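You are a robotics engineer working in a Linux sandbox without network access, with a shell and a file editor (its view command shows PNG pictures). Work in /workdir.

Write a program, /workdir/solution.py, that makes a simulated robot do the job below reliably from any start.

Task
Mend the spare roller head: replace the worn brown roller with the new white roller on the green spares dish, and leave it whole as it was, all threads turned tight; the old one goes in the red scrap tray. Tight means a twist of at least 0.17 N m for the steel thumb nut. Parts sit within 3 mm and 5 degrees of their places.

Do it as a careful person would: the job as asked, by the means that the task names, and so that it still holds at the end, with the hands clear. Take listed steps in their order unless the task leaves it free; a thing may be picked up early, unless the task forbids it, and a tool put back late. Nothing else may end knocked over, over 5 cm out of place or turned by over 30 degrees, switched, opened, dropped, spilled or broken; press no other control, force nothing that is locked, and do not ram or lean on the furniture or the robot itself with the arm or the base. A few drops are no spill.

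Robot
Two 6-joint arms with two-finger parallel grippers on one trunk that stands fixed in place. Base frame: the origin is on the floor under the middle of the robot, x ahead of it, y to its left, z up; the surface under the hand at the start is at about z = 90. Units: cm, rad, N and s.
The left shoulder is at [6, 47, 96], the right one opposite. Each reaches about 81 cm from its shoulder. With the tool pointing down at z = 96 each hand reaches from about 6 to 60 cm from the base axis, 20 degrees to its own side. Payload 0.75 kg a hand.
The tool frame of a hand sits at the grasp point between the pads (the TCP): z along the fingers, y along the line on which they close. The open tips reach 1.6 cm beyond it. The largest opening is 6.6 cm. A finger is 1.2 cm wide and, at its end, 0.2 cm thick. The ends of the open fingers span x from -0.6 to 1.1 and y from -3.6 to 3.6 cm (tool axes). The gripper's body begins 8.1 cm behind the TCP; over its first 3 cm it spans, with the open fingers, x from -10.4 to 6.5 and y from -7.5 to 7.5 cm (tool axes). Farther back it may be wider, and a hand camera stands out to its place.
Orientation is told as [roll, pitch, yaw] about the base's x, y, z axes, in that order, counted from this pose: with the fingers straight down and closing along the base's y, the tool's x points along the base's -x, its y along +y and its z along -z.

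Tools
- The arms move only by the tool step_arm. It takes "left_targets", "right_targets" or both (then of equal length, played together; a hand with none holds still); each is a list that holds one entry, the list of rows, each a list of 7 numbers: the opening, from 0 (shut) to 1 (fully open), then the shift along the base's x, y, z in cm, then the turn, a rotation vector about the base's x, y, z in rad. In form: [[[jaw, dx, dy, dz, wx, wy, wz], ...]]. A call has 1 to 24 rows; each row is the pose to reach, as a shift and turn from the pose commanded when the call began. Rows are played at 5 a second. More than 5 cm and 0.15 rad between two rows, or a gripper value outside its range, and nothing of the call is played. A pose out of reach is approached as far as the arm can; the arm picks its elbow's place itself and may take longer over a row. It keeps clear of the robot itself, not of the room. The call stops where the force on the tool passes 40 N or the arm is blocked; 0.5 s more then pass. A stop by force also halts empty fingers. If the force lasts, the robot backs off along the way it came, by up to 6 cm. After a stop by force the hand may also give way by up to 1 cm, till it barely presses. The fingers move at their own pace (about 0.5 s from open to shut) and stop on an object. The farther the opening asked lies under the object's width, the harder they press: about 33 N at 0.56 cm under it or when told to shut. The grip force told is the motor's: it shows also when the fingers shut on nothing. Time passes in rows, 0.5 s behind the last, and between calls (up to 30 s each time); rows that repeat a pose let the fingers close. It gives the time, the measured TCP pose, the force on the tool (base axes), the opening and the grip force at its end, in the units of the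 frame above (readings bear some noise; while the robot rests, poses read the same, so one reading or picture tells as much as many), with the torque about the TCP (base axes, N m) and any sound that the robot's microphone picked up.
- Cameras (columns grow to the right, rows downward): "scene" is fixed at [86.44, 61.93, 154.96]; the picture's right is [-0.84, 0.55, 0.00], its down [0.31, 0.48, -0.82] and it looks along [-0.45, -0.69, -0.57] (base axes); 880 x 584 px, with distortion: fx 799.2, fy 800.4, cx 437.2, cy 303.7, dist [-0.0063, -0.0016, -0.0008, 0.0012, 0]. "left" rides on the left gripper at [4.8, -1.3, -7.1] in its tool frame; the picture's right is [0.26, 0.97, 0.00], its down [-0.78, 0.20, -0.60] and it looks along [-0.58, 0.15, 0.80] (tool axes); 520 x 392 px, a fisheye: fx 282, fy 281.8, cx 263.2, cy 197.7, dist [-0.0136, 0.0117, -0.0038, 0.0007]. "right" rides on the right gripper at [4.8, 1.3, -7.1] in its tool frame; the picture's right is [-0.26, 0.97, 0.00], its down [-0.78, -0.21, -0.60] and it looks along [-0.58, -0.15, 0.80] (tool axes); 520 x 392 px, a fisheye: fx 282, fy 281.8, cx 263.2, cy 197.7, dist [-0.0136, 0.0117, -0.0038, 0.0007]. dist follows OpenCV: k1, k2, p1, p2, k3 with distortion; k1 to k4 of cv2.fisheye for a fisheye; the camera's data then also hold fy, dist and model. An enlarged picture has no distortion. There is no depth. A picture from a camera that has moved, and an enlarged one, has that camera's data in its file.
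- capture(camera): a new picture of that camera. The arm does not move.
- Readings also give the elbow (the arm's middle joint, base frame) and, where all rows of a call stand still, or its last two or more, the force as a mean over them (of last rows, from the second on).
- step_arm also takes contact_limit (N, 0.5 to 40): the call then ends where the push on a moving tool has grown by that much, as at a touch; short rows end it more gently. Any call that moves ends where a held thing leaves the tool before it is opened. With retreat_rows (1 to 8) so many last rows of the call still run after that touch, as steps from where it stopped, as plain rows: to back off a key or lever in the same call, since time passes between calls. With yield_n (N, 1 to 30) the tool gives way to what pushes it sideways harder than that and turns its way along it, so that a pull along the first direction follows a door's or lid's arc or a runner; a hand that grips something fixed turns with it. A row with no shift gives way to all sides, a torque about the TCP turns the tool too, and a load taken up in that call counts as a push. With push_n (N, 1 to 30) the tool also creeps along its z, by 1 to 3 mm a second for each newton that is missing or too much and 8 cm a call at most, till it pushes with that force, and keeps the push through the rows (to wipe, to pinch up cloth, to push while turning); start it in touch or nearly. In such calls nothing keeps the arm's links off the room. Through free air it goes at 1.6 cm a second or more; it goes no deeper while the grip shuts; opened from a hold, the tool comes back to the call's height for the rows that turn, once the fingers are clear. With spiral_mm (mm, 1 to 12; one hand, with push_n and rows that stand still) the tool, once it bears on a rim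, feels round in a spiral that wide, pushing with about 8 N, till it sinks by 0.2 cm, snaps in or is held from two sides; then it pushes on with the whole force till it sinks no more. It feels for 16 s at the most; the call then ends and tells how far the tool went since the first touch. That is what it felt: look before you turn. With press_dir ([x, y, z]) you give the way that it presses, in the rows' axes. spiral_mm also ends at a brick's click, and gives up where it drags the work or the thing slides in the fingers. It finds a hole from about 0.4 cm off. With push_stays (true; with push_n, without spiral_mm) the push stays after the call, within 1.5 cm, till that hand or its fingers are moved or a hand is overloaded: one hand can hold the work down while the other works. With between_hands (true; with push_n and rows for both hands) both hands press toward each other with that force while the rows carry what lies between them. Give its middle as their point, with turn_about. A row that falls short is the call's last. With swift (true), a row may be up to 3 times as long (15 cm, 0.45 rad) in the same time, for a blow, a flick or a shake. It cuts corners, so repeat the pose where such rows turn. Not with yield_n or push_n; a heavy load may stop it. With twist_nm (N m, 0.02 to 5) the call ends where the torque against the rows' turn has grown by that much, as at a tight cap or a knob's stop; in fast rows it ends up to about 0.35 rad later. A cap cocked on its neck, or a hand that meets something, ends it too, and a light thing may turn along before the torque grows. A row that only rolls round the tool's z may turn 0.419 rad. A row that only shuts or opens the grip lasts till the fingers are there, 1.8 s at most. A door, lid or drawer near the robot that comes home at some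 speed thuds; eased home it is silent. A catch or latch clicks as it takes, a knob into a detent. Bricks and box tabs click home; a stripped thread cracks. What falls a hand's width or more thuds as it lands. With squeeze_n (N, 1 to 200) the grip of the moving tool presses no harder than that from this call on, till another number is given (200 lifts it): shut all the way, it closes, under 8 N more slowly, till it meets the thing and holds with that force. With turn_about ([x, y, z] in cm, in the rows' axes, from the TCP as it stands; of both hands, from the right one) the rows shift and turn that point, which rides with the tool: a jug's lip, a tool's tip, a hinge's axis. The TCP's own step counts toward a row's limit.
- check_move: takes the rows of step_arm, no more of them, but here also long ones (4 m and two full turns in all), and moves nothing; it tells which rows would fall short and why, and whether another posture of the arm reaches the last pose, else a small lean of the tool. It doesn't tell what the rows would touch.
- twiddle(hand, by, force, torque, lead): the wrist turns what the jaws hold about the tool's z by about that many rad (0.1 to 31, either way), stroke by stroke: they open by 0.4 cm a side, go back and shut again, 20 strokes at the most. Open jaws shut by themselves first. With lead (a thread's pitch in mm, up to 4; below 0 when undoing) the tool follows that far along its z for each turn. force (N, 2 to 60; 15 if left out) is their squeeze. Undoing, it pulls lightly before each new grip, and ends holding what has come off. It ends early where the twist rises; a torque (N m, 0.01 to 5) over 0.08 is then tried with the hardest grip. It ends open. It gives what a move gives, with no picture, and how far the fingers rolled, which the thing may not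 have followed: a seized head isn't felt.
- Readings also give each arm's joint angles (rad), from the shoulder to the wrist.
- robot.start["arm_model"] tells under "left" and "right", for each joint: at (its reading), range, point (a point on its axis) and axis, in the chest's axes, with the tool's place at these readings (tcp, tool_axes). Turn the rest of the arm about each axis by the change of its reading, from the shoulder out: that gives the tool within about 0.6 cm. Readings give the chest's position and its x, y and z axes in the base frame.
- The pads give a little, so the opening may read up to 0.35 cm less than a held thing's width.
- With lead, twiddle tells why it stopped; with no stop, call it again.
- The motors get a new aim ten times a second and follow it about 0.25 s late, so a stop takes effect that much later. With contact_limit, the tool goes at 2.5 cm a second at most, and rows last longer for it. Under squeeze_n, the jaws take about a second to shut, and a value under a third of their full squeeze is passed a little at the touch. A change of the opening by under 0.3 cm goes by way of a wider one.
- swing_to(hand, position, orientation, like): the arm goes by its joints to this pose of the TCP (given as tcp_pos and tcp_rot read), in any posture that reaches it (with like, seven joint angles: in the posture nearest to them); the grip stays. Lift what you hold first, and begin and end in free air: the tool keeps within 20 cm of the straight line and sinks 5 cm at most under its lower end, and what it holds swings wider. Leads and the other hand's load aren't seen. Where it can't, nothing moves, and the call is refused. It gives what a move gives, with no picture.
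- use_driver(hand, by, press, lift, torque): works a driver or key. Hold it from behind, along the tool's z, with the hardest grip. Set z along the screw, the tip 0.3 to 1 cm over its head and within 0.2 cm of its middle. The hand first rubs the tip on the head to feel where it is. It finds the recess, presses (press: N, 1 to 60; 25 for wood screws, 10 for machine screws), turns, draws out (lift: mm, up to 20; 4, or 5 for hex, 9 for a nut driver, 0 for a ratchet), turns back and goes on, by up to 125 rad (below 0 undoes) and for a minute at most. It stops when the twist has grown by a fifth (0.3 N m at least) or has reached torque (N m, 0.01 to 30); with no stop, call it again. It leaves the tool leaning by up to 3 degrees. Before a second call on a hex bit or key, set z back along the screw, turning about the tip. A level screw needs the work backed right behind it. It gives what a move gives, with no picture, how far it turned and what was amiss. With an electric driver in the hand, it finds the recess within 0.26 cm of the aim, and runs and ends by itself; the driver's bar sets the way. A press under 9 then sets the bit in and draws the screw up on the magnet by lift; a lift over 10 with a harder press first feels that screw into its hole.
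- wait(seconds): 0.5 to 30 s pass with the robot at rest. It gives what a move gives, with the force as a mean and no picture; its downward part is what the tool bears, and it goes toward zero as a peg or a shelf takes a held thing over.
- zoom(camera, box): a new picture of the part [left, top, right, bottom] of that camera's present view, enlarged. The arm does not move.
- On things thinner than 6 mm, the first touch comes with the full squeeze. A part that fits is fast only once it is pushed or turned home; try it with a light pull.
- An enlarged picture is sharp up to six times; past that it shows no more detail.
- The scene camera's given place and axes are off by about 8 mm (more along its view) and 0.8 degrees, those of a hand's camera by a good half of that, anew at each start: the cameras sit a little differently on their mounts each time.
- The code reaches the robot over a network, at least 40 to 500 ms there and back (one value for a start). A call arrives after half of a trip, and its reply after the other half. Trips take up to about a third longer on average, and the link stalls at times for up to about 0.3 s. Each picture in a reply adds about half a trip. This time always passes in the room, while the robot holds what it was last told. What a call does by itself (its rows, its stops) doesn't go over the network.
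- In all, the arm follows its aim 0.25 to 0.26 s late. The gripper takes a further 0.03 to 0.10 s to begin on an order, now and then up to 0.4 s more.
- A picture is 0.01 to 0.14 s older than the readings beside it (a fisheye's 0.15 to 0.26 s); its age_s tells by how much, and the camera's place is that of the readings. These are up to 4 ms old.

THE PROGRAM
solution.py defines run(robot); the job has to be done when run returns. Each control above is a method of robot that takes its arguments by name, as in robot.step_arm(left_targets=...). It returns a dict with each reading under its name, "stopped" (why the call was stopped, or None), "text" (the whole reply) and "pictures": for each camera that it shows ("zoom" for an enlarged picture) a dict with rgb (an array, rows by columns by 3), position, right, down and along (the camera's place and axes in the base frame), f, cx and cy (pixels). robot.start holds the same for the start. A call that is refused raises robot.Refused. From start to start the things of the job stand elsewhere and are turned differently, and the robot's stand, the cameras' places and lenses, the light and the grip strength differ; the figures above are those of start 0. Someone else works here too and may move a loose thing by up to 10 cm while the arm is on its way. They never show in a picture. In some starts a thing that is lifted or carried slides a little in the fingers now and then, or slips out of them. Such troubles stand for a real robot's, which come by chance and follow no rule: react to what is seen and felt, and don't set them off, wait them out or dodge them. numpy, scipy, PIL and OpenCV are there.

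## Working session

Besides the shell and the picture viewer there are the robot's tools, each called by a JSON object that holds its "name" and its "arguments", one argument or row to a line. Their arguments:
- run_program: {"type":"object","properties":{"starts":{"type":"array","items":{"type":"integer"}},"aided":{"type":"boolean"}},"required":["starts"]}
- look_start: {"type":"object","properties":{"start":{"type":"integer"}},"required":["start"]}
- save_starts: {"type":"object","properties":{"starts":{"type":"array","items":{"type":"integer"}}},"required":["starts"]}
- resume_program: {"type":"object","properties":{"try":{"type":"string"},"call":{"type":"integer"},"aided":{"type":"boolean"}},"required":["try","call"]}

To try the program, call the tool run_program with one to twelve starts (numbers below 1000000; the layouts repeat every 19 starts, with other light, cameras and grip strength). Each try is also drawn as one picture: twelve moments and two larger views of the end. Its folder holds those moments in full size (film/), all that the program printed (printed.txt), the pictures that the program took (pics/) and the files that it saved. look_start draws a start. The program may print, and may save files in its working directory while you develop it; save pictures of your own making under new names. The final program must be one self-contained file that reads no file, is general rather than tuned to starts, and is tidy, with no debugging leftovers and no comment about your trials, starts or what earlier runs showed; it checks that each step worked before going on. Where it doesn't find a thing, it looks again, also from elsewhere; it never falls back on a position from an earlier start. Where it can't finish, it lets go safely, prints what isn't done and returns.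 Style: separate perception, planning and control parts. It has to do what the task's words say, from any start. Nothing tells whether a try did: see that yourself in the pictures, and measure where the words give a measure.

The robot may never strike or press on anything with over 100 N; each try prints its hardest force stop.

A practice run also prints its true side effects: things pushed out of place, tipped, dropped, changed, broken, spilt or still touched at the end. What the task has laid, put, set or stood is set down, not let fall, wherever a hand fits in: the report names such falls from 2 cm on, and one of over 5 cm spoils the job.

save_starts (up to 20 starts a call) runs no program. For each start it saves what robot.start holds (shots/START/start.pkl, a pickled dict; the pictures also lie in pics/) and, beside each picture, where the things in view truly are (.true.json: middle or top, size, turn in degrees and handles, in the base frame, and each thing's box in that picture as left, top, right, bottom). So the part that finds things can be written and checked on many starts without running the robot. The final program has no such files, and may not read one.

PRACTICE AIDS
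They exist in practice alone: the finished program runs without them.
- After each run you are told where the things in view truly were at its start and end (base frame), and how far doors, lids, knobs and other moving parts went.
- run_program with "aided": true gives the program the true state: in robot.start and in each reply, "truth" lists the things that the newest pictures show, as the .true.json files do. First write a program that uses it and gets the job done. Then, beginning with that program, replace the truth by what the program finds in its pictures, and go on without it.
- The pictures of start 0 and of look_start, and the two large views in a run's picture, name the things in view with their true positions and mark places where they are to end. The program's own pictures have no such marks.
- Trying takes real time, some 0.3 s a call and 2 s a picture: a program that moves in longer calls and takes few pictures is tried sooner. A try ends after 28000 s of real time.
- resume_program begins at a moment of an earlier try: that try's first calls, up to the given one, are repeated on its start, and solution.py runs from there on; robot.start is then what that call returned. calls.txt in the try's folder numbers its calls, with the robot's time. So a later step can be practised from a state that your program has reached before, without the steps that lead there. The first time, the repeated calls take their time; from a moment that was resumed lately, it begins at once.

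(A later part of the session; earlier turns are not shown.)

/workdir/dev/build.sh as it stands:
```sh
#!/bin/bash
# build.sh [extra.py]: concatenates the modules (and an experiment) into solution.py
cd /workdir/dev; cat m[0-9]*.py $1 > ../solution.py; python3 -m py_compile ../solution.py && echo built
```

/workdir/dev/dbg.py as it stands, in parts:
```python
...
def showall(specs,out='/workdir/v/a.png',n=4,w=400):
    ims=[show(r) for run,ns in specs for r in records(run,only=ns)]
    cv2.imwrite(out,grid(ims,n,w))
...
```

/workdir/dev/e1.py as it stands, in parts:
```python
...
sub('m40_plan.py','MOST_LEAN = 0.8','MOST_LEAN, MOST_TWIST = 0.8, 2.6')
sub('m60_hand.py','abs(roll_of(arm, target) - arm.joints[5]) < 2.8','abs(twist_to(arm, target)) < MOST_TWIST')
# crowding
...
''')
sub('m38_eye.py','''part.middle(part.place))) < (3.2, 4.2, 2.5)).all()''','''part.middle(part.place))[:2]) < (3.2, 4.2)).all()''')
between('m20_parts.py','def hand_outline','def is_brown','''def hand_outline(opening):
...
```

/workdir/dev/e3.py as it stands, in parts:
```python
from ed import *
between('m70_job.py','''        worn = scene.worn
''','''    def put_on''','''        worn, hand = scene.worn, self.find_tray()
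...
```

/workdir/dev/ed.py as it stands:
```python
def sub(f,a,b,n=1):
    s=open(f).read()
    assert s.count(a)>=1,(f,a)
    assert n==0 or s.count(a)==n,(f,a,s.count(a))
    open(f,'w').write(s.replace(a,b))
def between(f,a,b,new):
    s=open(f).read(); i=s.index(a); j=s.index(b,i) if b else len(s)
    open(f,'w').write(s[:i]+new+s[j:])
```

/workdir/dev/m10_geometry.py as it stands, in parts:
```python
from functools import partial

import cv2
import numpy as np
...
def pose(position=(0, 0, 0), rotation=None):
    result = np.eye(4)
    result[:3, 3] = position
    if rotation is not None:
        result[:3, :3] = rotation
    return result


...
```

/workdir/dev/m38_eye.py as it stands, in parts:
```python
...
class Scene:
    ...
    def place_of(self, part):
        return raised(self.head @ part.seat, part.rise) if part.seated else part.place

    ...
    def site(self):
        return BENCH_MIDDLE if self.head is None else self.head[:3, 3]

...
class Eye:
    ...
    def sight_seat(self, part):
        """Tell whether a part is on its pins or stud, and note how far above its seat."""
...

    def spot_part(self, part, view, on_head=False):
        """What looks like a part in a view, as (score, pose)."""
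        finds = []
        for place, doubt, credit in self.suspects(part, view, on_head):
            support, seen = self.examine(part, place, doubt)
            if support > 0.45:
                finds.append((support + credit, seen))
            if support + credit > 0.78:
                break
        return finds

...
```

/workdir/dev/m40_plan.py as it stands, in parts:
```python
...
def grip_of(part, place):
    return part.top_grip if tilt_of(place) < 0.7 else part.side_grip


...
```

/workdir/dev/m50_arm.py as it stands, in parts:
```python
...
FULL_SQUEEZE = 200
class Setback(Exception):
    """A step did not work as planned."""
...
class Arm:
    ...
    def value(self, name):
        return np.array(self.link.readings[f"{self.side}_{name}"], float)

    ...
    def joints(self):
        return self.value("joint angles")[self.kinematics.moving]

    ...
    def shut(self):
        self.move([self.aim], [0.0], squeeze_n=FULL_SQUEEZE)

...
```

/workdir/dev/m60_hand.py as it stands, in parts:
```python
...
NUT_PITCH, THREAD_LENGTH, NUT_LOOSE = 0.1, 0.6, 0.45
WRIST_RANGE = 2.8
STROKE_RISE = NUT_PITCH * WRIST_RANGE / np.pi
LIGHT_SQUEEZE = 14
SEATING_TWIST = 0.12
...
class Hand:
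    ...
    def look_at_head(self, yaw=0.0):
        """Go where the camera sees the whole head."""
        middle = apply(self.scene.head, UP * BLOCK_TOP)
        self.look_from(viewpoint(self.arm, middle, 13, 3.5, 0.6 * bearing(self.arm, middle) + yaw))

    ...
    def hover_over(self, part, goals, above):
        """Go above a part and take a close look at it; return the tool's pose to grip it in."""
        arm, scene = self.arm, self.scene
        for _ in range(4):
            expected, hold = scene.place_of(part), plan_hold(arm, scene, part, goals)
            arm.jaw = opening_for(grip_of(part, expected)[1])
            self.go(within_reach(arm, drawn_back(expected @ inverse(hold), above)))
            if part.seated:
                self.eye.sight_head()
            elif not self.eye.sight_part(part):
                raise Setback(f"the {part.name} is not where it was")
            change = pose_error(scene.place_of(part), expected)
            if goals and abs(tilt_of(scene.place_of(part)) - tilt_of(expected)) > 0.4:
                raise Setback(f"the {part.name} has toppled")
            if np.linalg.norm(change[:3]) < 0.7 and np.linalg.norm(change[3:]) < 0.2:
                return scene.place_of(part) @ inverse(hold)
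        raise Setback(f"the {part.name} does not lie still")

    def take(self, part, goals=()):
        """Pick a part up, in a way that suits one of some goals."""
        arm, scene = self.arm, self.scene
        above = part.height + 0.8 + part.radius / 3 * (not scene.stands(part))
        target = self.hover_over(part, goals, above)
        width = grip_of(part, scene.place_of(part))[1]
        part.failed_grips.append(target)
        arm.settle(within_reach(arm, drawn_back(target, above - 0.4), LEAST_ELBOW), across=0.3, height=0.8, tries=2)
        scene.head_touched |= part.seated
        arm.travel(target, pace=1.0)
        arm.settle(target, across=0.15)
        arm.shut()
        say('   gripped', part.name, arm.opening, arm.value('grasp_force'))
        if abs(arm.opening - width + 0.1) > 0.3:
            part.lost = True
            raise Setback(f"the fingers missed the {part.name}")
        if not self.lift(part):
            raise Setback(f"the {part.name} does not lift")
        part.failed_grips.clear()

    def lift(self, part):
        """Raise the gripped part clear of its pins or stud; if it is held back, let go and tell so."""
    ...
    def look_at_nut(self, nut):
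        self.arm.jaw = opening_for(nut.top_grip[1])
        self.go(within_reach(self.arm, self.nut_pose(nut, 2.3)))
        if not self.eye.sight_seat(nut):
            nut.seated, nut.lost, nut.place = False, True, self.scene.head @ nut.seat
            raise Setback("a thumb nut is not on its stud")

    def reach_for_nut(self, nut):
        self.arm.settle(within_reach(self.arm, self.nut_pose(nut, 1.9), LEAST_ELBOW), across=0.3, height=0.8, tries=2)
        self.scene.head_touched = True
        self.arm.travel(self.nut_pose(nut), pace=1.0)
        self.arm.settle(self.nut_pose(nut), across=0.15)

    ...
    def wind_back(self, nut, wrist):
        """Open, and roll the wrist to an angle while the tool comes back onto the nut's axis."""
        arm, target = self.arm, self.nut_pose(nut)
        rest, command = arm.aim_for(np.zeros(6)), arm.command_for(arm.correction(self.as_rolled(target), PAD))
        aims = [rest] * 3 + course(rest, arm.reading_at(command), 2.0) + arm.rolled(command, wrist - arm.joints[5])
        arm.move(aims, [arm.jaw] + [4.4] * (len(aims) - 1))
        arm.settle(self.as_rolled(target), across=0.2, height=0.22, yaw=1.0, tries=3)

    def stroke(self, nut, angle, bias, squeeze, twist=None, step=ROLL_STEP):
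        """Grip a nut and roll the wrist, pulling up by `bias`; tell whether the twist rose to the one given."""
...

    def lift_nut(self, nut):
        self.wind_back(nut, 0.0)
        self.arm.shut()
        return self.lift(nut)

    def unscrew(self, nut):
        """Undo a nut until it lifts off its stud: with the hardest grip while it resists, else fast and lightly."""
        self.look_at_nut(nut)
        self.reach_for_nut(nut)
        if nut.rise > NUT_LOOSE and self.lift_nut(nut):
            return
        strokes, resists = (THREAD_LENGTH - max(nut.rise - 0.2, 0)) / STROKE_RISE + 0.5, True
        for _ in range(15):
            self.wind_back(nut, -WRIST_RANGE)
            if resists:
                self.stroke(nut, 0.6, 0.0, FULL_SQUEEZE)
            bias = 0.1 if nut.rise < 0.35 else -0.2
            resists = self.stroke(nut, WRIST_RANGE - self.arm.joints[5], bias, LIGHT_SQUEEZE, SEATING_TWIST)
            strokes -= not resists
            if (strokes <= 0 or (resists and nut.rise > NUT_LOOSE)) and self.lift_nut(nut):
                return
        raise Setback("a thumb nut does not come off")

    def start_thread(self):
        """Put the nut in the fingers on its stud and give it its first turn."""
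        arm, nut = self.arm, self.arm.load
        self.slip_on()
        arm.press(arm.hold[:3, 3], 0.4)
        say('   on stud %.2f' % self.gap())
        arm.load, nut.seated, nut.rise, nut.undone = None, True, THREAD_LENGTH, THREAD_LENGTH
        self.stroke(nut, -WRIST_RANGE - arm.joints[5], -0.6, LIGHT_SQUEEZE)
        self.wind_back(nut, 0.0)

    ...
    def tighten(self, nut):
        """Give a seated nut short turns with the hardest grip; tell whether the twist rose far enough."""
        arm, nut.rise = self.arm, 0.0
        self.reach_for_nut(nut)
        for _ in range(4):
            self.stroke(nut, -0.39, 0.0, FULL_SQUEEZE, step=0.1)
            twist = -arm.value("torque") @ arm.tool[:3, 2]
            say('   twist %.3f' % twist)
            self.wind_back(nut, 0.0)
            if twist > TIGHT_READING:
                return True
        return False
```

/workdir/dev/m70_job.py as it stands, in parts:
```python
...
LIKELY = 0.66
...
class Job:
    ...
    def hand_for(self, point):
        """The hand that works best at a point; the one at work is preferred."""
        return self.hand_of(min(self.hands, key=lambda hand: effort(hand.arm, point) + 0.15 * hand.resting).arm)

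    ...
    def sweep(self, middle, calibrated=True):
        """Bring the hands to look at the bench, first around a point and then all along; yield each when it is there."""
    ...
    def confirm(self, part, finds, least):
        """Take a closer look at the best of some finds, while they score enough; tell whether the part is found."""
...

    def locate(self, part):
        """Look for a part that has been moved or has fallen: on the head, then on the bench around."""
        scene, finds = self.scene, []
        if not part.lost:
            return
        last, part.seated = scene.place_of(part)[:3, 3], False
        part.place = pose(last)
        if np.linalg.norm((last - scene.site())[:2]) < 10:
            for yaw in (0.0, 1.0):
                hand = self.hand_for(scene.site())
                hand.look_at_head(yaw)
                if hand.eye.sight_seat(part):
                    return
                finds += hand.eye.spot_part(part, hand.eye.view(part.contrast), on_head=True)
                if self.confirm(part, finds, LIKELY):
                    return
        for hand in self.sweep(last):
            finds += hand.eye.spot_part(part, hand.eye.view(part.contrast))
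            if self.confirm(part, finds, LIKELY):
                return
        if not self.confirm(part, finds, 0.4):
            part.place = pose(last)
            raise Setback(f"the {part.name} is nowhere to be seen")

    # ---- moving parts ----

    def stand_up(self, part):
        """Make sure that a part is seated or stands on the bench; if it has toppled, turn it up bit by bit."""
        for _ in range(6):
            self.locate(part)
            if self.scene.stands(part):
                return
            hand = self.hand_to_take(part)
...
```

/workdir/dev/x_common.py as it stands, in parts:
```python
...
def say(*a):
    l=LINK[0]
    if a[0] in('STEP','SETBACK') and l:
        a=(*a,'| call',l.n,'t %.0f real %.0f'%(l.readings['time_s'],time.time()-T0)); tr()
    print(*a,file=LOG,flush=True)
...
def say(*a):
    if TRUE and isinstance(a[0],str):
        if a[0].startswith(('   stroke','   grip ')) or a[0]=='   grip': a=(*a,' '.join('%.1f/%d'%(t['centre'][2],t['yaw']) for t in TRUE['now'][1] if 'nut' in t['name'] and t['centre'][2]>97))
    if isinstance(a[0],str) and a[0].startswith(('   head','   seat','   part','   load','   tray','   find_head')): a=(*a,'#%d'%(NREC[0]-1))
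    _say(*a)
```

```bash
cd /workdir/runs; grep "free\|PROBE\|Error\|Setback" 034_start37/log.txt | cut -c1-100 | tr '\n' ';'; echo; grep STEPWISE 034_start37/log.txt | cut -c10-60 | tr '\n' ';'; echo; grep "  grip" 034_start37/log.txt | awk '{print $NF}' | tr '\n' ' '
```

```text
free [ 0.   -0.08  0.03];free [-0.03 -0.01  0.04];free [-0.03 -0.04  0.03];PROBE 0.14 True -0.08299999999999996;PROBE 0.17 True -0.118;PROBE 0.17 True -0.09899999999999998;PROBE 0.2 True -0.10299999999999998;PROBE 0.2 True -0.09199999999999997;PROBE 0.23 True -0.10099999999999998;PROBE 0.23 True -0.10799999999999998;PROBE 0.26 True -0.124;PROBE 0.26 True -0.118;PROBE 0.3 True -0.13899999999999996;PROBE 0.3 True -0.15499999999999997;PROBE 0.35 True -0.185;
0.586 2.35 0.19 33.0;0.541 2.33 0.2 33.1;0.490 2.32 0.23 32.4;0.443 2.33 0.4 33.5;0.400 2.33 0.46 33.1;0.346 2.34 0.46 33.2;0.302 2.35 0.37 33.4;0.244 2.38 0.31 33.0;0.192 2.39 0.3 33.0;0.140 2.38 0.26 33.1;0.087 2.34 0.23 32.8;0.035 2.33 0.16 32.6;-0.010 2.37 0.17 32.6;-0.059 2.36 0.33 32.1;-0.108 2.37 0.37 33.0;-0.155 2.35 0.47 33.3;-0.206 2.37 0.43 33.2;-0.257 2.38 0.42 32.9;-0.307 2.38 0.36 33.4;-0.360 2.39 0.29 33.2;-0.410 2.39 0.26 32.8;-0.459 2.36 0.22 33.5;-0.511 2.35 0.22 33.1;-0.562 2.37 0.22 32.8;
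-0.05] -0.17] -0.27] -0.26] -0.39] -0.31] -0.32] -0.17] -0.16] -0.35] -0.15] -0.32] 
```

```bash
cd /workdir/dev; cat > /tmp/e.py <<'EOF'
from ed import *
sub('m60_hand.py','''        width = grip_of(part, scene.place_of(part))[1]
        part.failed_grips''','''        part.failed_grips''')
sub('m60_hand.py','''        arm.shut()
        say('   gripped', part.name, arm.opening, arm.value('grasp_force'))
        if abs(arm.opening - width + 0.1) > 0.3:
            part.lost = True
            raise Setback(f"the fingers missed the {part.name}")
        if not self.lift(part):
            raise Setback(f"the {part.name} does not lift")
        part.failed_grips.clear()

''','''        self.grip(part)
        if not self.lift(part):
            raise Setback(f"the {part.name} does not lift")
        part.failed_grips.clear()

    def grip(self, part):
        arm = self.arm
        arm.shut()
        say('   gripped', part.name, arm.opening, arm.value('grasp_force'))
        if abs(arm.opening - grip_of(part, self.scene.place_of(part))[1] + 0.1) > 0.3:
            part.lost = True
            raise Setback(f"the fingers missed the {part.name}")

''')
between('m60_hand.py','    def lift_nut(','    def start_thread','''    def lift_nut(self, nut):
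        if abs(self.arm.joints[5]) > 0.5:
            self.wind_back(nut, 0.0)
        self.grip(nut)
        return self.lift(nut)

    def unscrew(self, nut):
        """Undo a nut until it lifts off its stud: with the hardest grip while it resists, else fast and lightly."""
        self.look_at_nut(nut)
        self.reach_for_nut(nut)
        if nut.rise > NUT_LOOSE and self.lift_nut(nut):
            return
        strokes, resists = (THREAD_LENGTH - max(nut.rise - 0.2, 0)) / STROKE_RISE, True
        for _ in range(16):
            self.wind_back(nut, -WRIST_RANGE)
            if resists:
                self.stroke(nut, 0.6, 0.0, FULL_SQUEEZE)
            last, bias = strokes <= 0, 0.1 if nut.rise < 0.35 else -0.2
            angle = (0 if last else WRIST_RANGE) - self.arm.joints[5]
            resists = self.stroke(nut, angle, bias, LIGHT_SQUEEZE, SEATING_TWIST)
            strokes -= not resists
            if (last or (resists and nut.rise > NUT_LOOSE)) and self.lift_nut(nut):
                return
        raise Setback("a thumb nut does not come off")

''')
sub('m60_hand.py','''        """Give a seated nut short turns with the hardest grip; tell whether the twist rose far enough."""
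''','''        """Give a seated nut short turns with the hardest grip; tell whether the twist rose far enough.

        The twist rises and falls as the pads slip over the nut's ridges, so the turns differ in length.
        """
''')
sub('m60_hand.py','''        for _ in range(4):
            self.stroke(nut, -0.39, 0.0''','''        for angle in (0.39, 0.26, 0.52, 0.13, 0.33):
            self.stroke(nut, -angle, 0.0''')
between('m70_job.py','    def locate(self','    # ---- moving parts','''    def search_head(self, part):
        """Look at the head from two sides; yield what may be a part on it or near it."""
        for yaw in (0.0, 1.0):
            hand = self.hand_for(self.scene.site())
            hand.look_at_head(yaw)
            yield [] if hand.eye.sight_seat(part) else hand.eye.spot_part(part, on_head=True)

    def locate(self, part):
        """Look for a part that has been moved or has fallen, on the head and on the bench, the nearer first."""
        scene, finds = self.scene, []
        if not part.lost:
            return
        last, part.seated = scene.place_of(part)[:3, 3], False
        part.place = pose(last)
        searches = self.search_head(part), (hand.eye.spot_part(part) for hand in self.sweep(last))
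        for seen in chain(*(searches if np.linalg.norm((last - scene.site())[:2]) < 10 else reversed(searches))):
            finds += seen
            if self.confirm(part, finds, LIKELY):
                return
        if not self.confirm(part, finds, 0.4):
            part.place = pose(last)
            raise Setback(f"the {part.name} is nowhere to be seen")

''')
sub('m38_eye.py','''    def spot_part(self, part, view, on_head=False):
        """What looks like a part in a view, as (score, pose)."""
        finds = []
''','''    def spot_part(self, part, view=None, on_head=False):
        """What looks like a part in a view, by default a new one, as (score, pose)."""
        finds, view = [], view or self.view(part.contrast)
''')
sub('m10_geometry.py','from functools import partial\n','from functools import partial\nfrom itertools import chain\n')
EOF
PYTHONPATH=. python /tmp/e.py; head -14 m10_geometry.py; grep -n "chain" m*.py | cut -c1-100; cat > x_t.py <<'EOF'
_run=run
_restore=restore
def restore(robot,path):
    job=_restore(robot,path); arm=job.arms[0]; arm.aim_known=False; arm.aim=arm.reading; arm.jaw=0.0; job.hands[0].resting=False
    job.scene.nuts[1].lost=True; job.scene.head_touched=True
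    return job
RESUME='033_start41/ck_2.pkl'
EOF
./build.sh "x_common.py x_t.py"; grep -n "mount\|grasp" ../runs/033_start41/log.txt | head -3;  sed -n '119,124p' ../runs/033_start41/calls.txt | tr '\n' ';'
```

```text
from functools import partial
from itertools import chain

import cv2
import numpy as np
from scipy.linalg import block_diag
from scipy.spatial import ConvexHull
from scipy.spatial.transform import Rotation

# ======================================================================================
# Geometry. Lengths are in cm, angles in rad; a pose is a 4 x 4 matrix.
# ======================================================================================

UP = np.array([0.0, 0.0, 1.0])
m10_geometry.py:2:from itertools import chain
m50_arm.py:32:        chain, points, axes = np.eye(4), [], []
m50_arm.py:34:            points.append(apply(chain, point))
m50_arm.py:35:            axes.append(chain[:3, :3] @ axis)
m50_arm.py:36:            chain = chain @ pose(point - rotation @ point, rotation)
m50_arm.py:37:        tool = chain @ self.tool
m70_job.py:173:        for seen in chain(*(searches if np.linalg.norm((last - scene.site())[:2]) < 1
built
3:mount left 0.9853994283564382 [ 0.065 -0.119  0.37   0.006  0.003  0.008]
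192:mount right 0.9510778911156402 [ 0.043  0.498  0.368 -0.01  -0.001  0.004]
284:   grasp thumb nut left roll 0.73 lean 0.71 crowd 0.00 strain 0.82
119 272.3 s step_arm;120 273.4 s step_arm;121 274.9 s step_arm;122 276.7 s step_arm;123 276.8 s zoom;124 281.6 s step_arm;
```

```bash
cd /workdir/dev; sed -i '32,37s/chain/moved/g' m50_arm.py; sed -n '30,39p' m50_arm.py; ./build.sh "x_common.py x_t.py"
```

```text
    def forward(self, joints):
        """The tool's pose and its Jacobian."""
        moved, points, axes = np.eye(4), [], []
        for point, axis, rotation in zip(self.points, self.axes, turn(self.axes * (joints - self.home)[:, None])):
            points.append(apply(moved, point))
            axes.append(moved[:3, :3] @ axis)
            moved = moved @ pose(point - rotation @ point, rotation)
        tool = moved @ self.tool
        return tool, np.c_[np.cross(axes, tool[:3, 3] - np.array(points)), axes].T

built
```

{"name": "resume_program", "arguments": {
  "try": "033_start41",
  "call": 123
}}

```text
start 41: the program ran to its end; ended at 1349 s after 455 calls; force stops 0; side effects: ph nut2 on the floor; picture: runs/035_start41/film.png
truly, at the start (base frame, cm): white roller middle [41.4, -0.9, 91.1], turned 18.0 degrees; white roller middle [44.1, 8.2, 94.7], turned -90.0 degrees; white roller middle [44.1, 11.8, 94.7], turned -90.0 degrees; black rotor plate middle [43.0, 10.0, 96.8], turned -90.0 degrees; clear head cover middle [43.0, 10.0, 97.0], turned -90.0 degrees; steel thumb nut middle [43.0, 15.2, 98.2], turned -90.0 degrees; steel thumb nut middle [43.0, 4.8, 98.2], turned -90.0 degrees; red scrap tray top [50.6, -6.7, 90.4], turned -119.0 degrees; green spares dish middle [39.1, -8.5, 90.4], turned -91.0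 degrees; spare roller head middle [43.0, 10.0, 94.2], turned -90.0 degrees; red scrap tray middle [50.6, -6.7, 91.2], turned -119.0 degrees; pump plug middle [55.7, -37.7, 107.0], turned -90.0 degrees
truly, at the end (base frame, cm): white roller middle [40.3, -2.1, 90.7], turned -35.0 degrees; white roller middle [44.0, 8.3, 94.7], turned -89.0 degrees; white roller middle [44.0, 11.9, 94.7], turned -89.0 degrees; black rotor plate middle [43.0, 10.1, 96.8], turned -90.0 degrees; clear head cover middle [43.0, 10.1, 97.0], turned -89.0 degrees; steel thumb nut middle [43.7, 24.2, 90.8], turned -56.0 degrees; steel thumb nut middle [19.8, -21.7, 0.8], turned 146.0 degrees; worn brown roller middle [40.9, 10.1, 94.7], turned -89.0 degrees; red scrap tray top [50.6, -6.7, 90.4], turned -119.0 degrees; pump plug middle [55.7, -37.7, 107.0], turned -90.0 degrees; spare roller head middle [42.9, 10.1, 94.2], turned -89.0 degrees; green spares dish middle [39.1, -8.5, 90.4], turned -91.0 degrees; red scrap tray middle [50.6, -6.7, 91.2], turned -119.0 degrees
gave up 2 the fingers missed the thumb nut
```

```bash
cd /workdir/runs; grep -v "low route\|head sup" 035_start41/log.txt | cut -c1-170 | head -48; cd ../dev;  cat > /tmp/s.py <<'EOF'
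exec(open('dbg.py').read())
showall([('035_start41',[2,4,5,6,7,8,9,10])],n=4,w=380)
EOF
python /tmp/s.py
```

```text
STEP 2 take the thumb nut off | call 81 t 277 real 549
   seat thumb nut sup 0.11 146 [-0.01  -0.031  1.088 -0.    -0.     0.   ] [136. 138. 133.] #1
      fit same 0.12 244
      fit resting 0.11 210 tilt 1.57
      fit leaning 0.46 258 tilt 1.68 z 89.92
   part thumb nut sup 0.46 258 tilt 1.68 [31.659  4.789 91.232] [ 0.017  0.275  0.143  3.125 -0.023 -0.191] [70. 69. 66.] #3
      fit same 0.13 164
      fit resting 0.16 124 tilt 1.57
      fit leaning 0.25 103 tilt 1.05 z 90.55
   part thumb nut sup 0.25 103 tilt 1.05 [31.309  6.855 91.758] [ 0.399 -0.494  0.177 -1.041 -1.493  0.625] [66. 65. 62.] #4
      fit same 0.36 249
      fit resting 0.20 245 tilt 1.57
      fit leaning 0.47 250 tilt 2.53 z 101.75
   part thumb nut sup 0.47 250 tilt 2.53 [ 49.122   9.22  103.111] [ 0.593 -0.925  2.039  2.631  0.621 -1.587] [48. 49. 52.] #6
      fit same 0.47 248
      fit resting 0.13 250 tilt 1.56
      fit leaning 0.35 254 tilt 1.68 z 92.22
   part thumb nut sup 0.47 248 tilt 1.40 [37.502  9.641 94.774] [-0.171  0.831  0.049 -2.988 -0.022 -0.533] [112. 106.  93.] #7
      fit same 0.35 268
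      fit resting 0.20 221 tilt 1.57
      fit leaning 0.36 250 tilt 0.73 z 100.62
   part thumb nut sup 0.35 268 tilt 2.53 [ 51.088  12.022 101.651] [ 0.449  0.179 -0.274 -1.762  0.377 -2.545] [52. 53. 55.] #8
      fit same 0.49 247
      fit resting 0.06 212 tilt 3.14
      fit leaning 0.55 260 tilt 2.45 z 98.03
   part thumb nut sup 0.49 247 tilt 0.69 [ 48.612  12.744 101.276] [-0.059 -0.425 -0.006 -0.106  0.003 -0.13 ] [177. 167. 148.] #9
   seat thumb nut sup 0.14 185 [-0.03   0.082 -0.029 -0.001 -0.    -0.   ] [120.  130.5 138. ] #11
      fit same 0.22 205
      fit resting 0.40 85 tilt 1.57
      fit leaning 0.33 241 tilt 1.61 z 91.60
   part thumb nut sup 0.33 241 tilt 1.61 [37.941  9.905 92.859] [ 0.025  0.197  1.538  3.133 -0.078  0.064] [111. 105.  91.] #13
      fit same 0.20 205
      fit resting 0.41 85 tilt 1.57
      fit leaning 0.32 242 tilt 1.61 z 91.73
   part thumb nut sup 0.32 242 tilt 1.61 [37.933  7.696 92.995] [-0.067 -0.04   1.676  3.123  0.057  0.069] [110. 103.  88.] #14
      fit same 0.35 274
      fit resting 0.16 243 tilt 1.57
      fit leaning 0.46 271 tilt 1.41 z 87.16
   part thumb nut sup 0.35 274 tilt 1.70 [33.636 12.886 91.085] [ 0.06  -0.144  0.1    2.849 -0.029 -0.391] [177.5 168.  148. ] #16
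      fit same 0.47 248
      fit resting 0.17 250 tilt 1.56
      fit leaning 0.23 184 tilt 0.30 z 94.34
   part thumb nut sup 0.47 248 tilt 1.29 [40.59   4.811 95.689] [-0.025 -0.371 -0.012  2.96  -0.026  0.835] [238.5 239.  239. ] #17
      fit same 0.43 183
      fit resting 0.19 95 tilt 1.57
      fit leaning 0.63 202 tilt 0.70 z 99.46
   part thumb nut sup 0.63 202 tilt 0.70 [ 52.397   8.494 100.544] [-0.454  0.038 -1.91  -0.209  3.108  0.203] [42. 43. 46.] #18
      fit same 0.15 250
```

View /workdir/v/a.png

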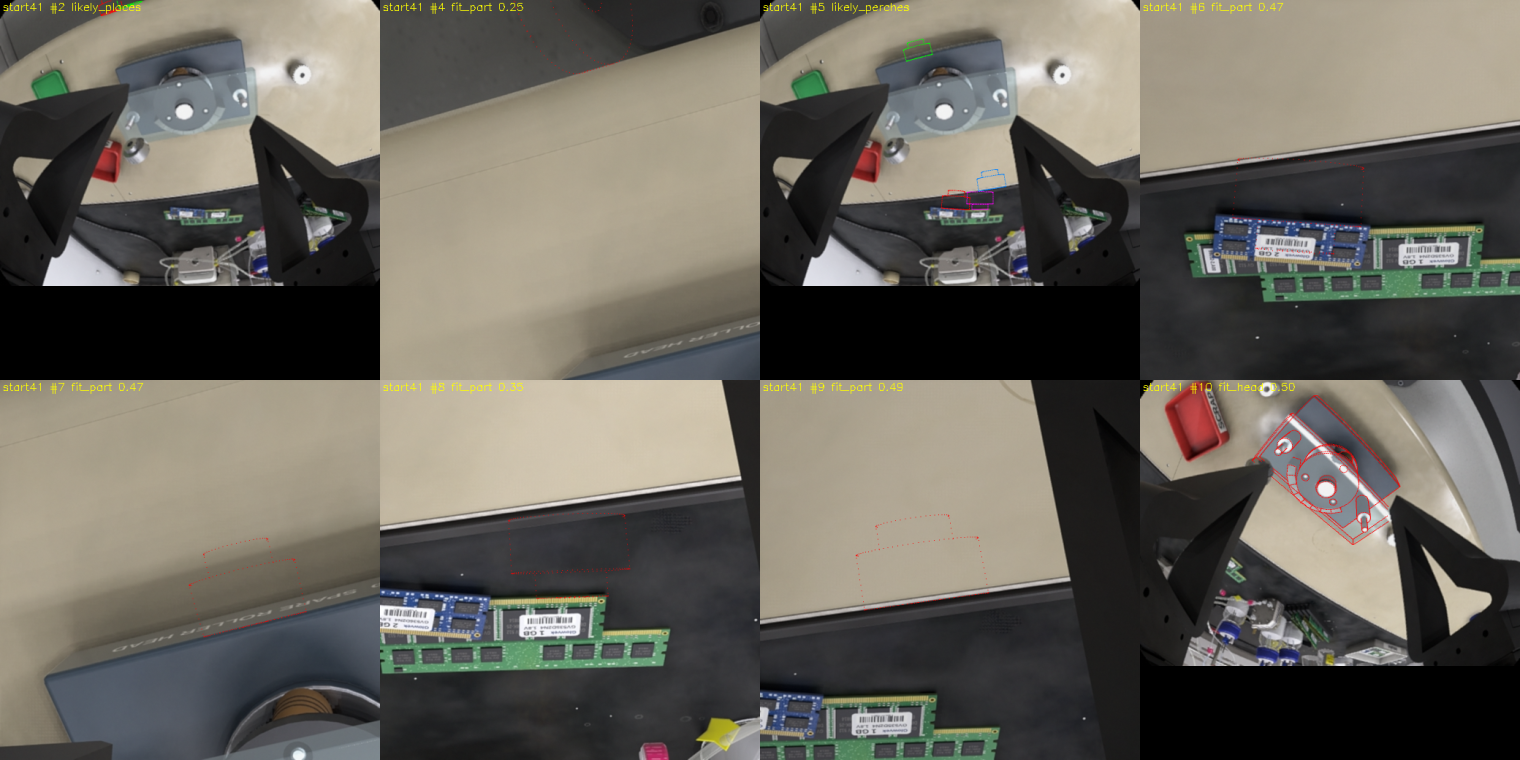

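```bash
cd /workdir/dev; ls; wc -l m*.py; cat build.sh
```

```text
__pycache__
base.py
build.sh
bundle.py
col.py
dbg.py
e1.py
e2.py
e3.py
e4.py
ed.py
fing.pkl
fing.py
fing2.py
fr1.py
fr2.py
geo.py
head1.py
head2.pkl
head2.py
kin1.py
m10_geometry.py
m20_parts.py
m30_fit.py
m35_find.py
m36_view.py
m38_eye.py
m40_plan.py
m50_arm.py
m60_hand.py
m70_job.py
mont.py
old1
old2
old3
old4
old_arm.txt
old_common.txt
sc1.py
sc2.py
sc3.py
sv.py
sv2.py
sv3.py
sv4.py
t1.py
t10.py
t11.py
t12.py
t13.py
t14.py
t15.py
t16.py
t17.py
t2.py
t3.py
t4.py
t5.py
t6.py
t7.py
t8.py
t9.py
x1.py
x2.py
x3.py
x4.py
x5.py
x6.py
x7.py
x8.py
x9.py
x_common.py
x_drop.py
x_roll.py
x_short.py
x_t.py
   237 m10_geometry.py
   196 m20_parts.py
   181 m30_fit.py
    68 m35_find.py
   216 m36_view.py
   215 m38_eye.py
   313 m40_plan.py
   330 m50_arm.py
   383 m60_hand.py
   265 m70_job.py
    13 mont.py
  2417 total
#!/bin/bash
# build.sh [extra.py]: concatenates the modules (and an experiment) into solution.py
cd /workdir/dev; cat m[0-9]*.py $1 > ../solution.py; python3 -m py_compile ../solution.py && echo built
```

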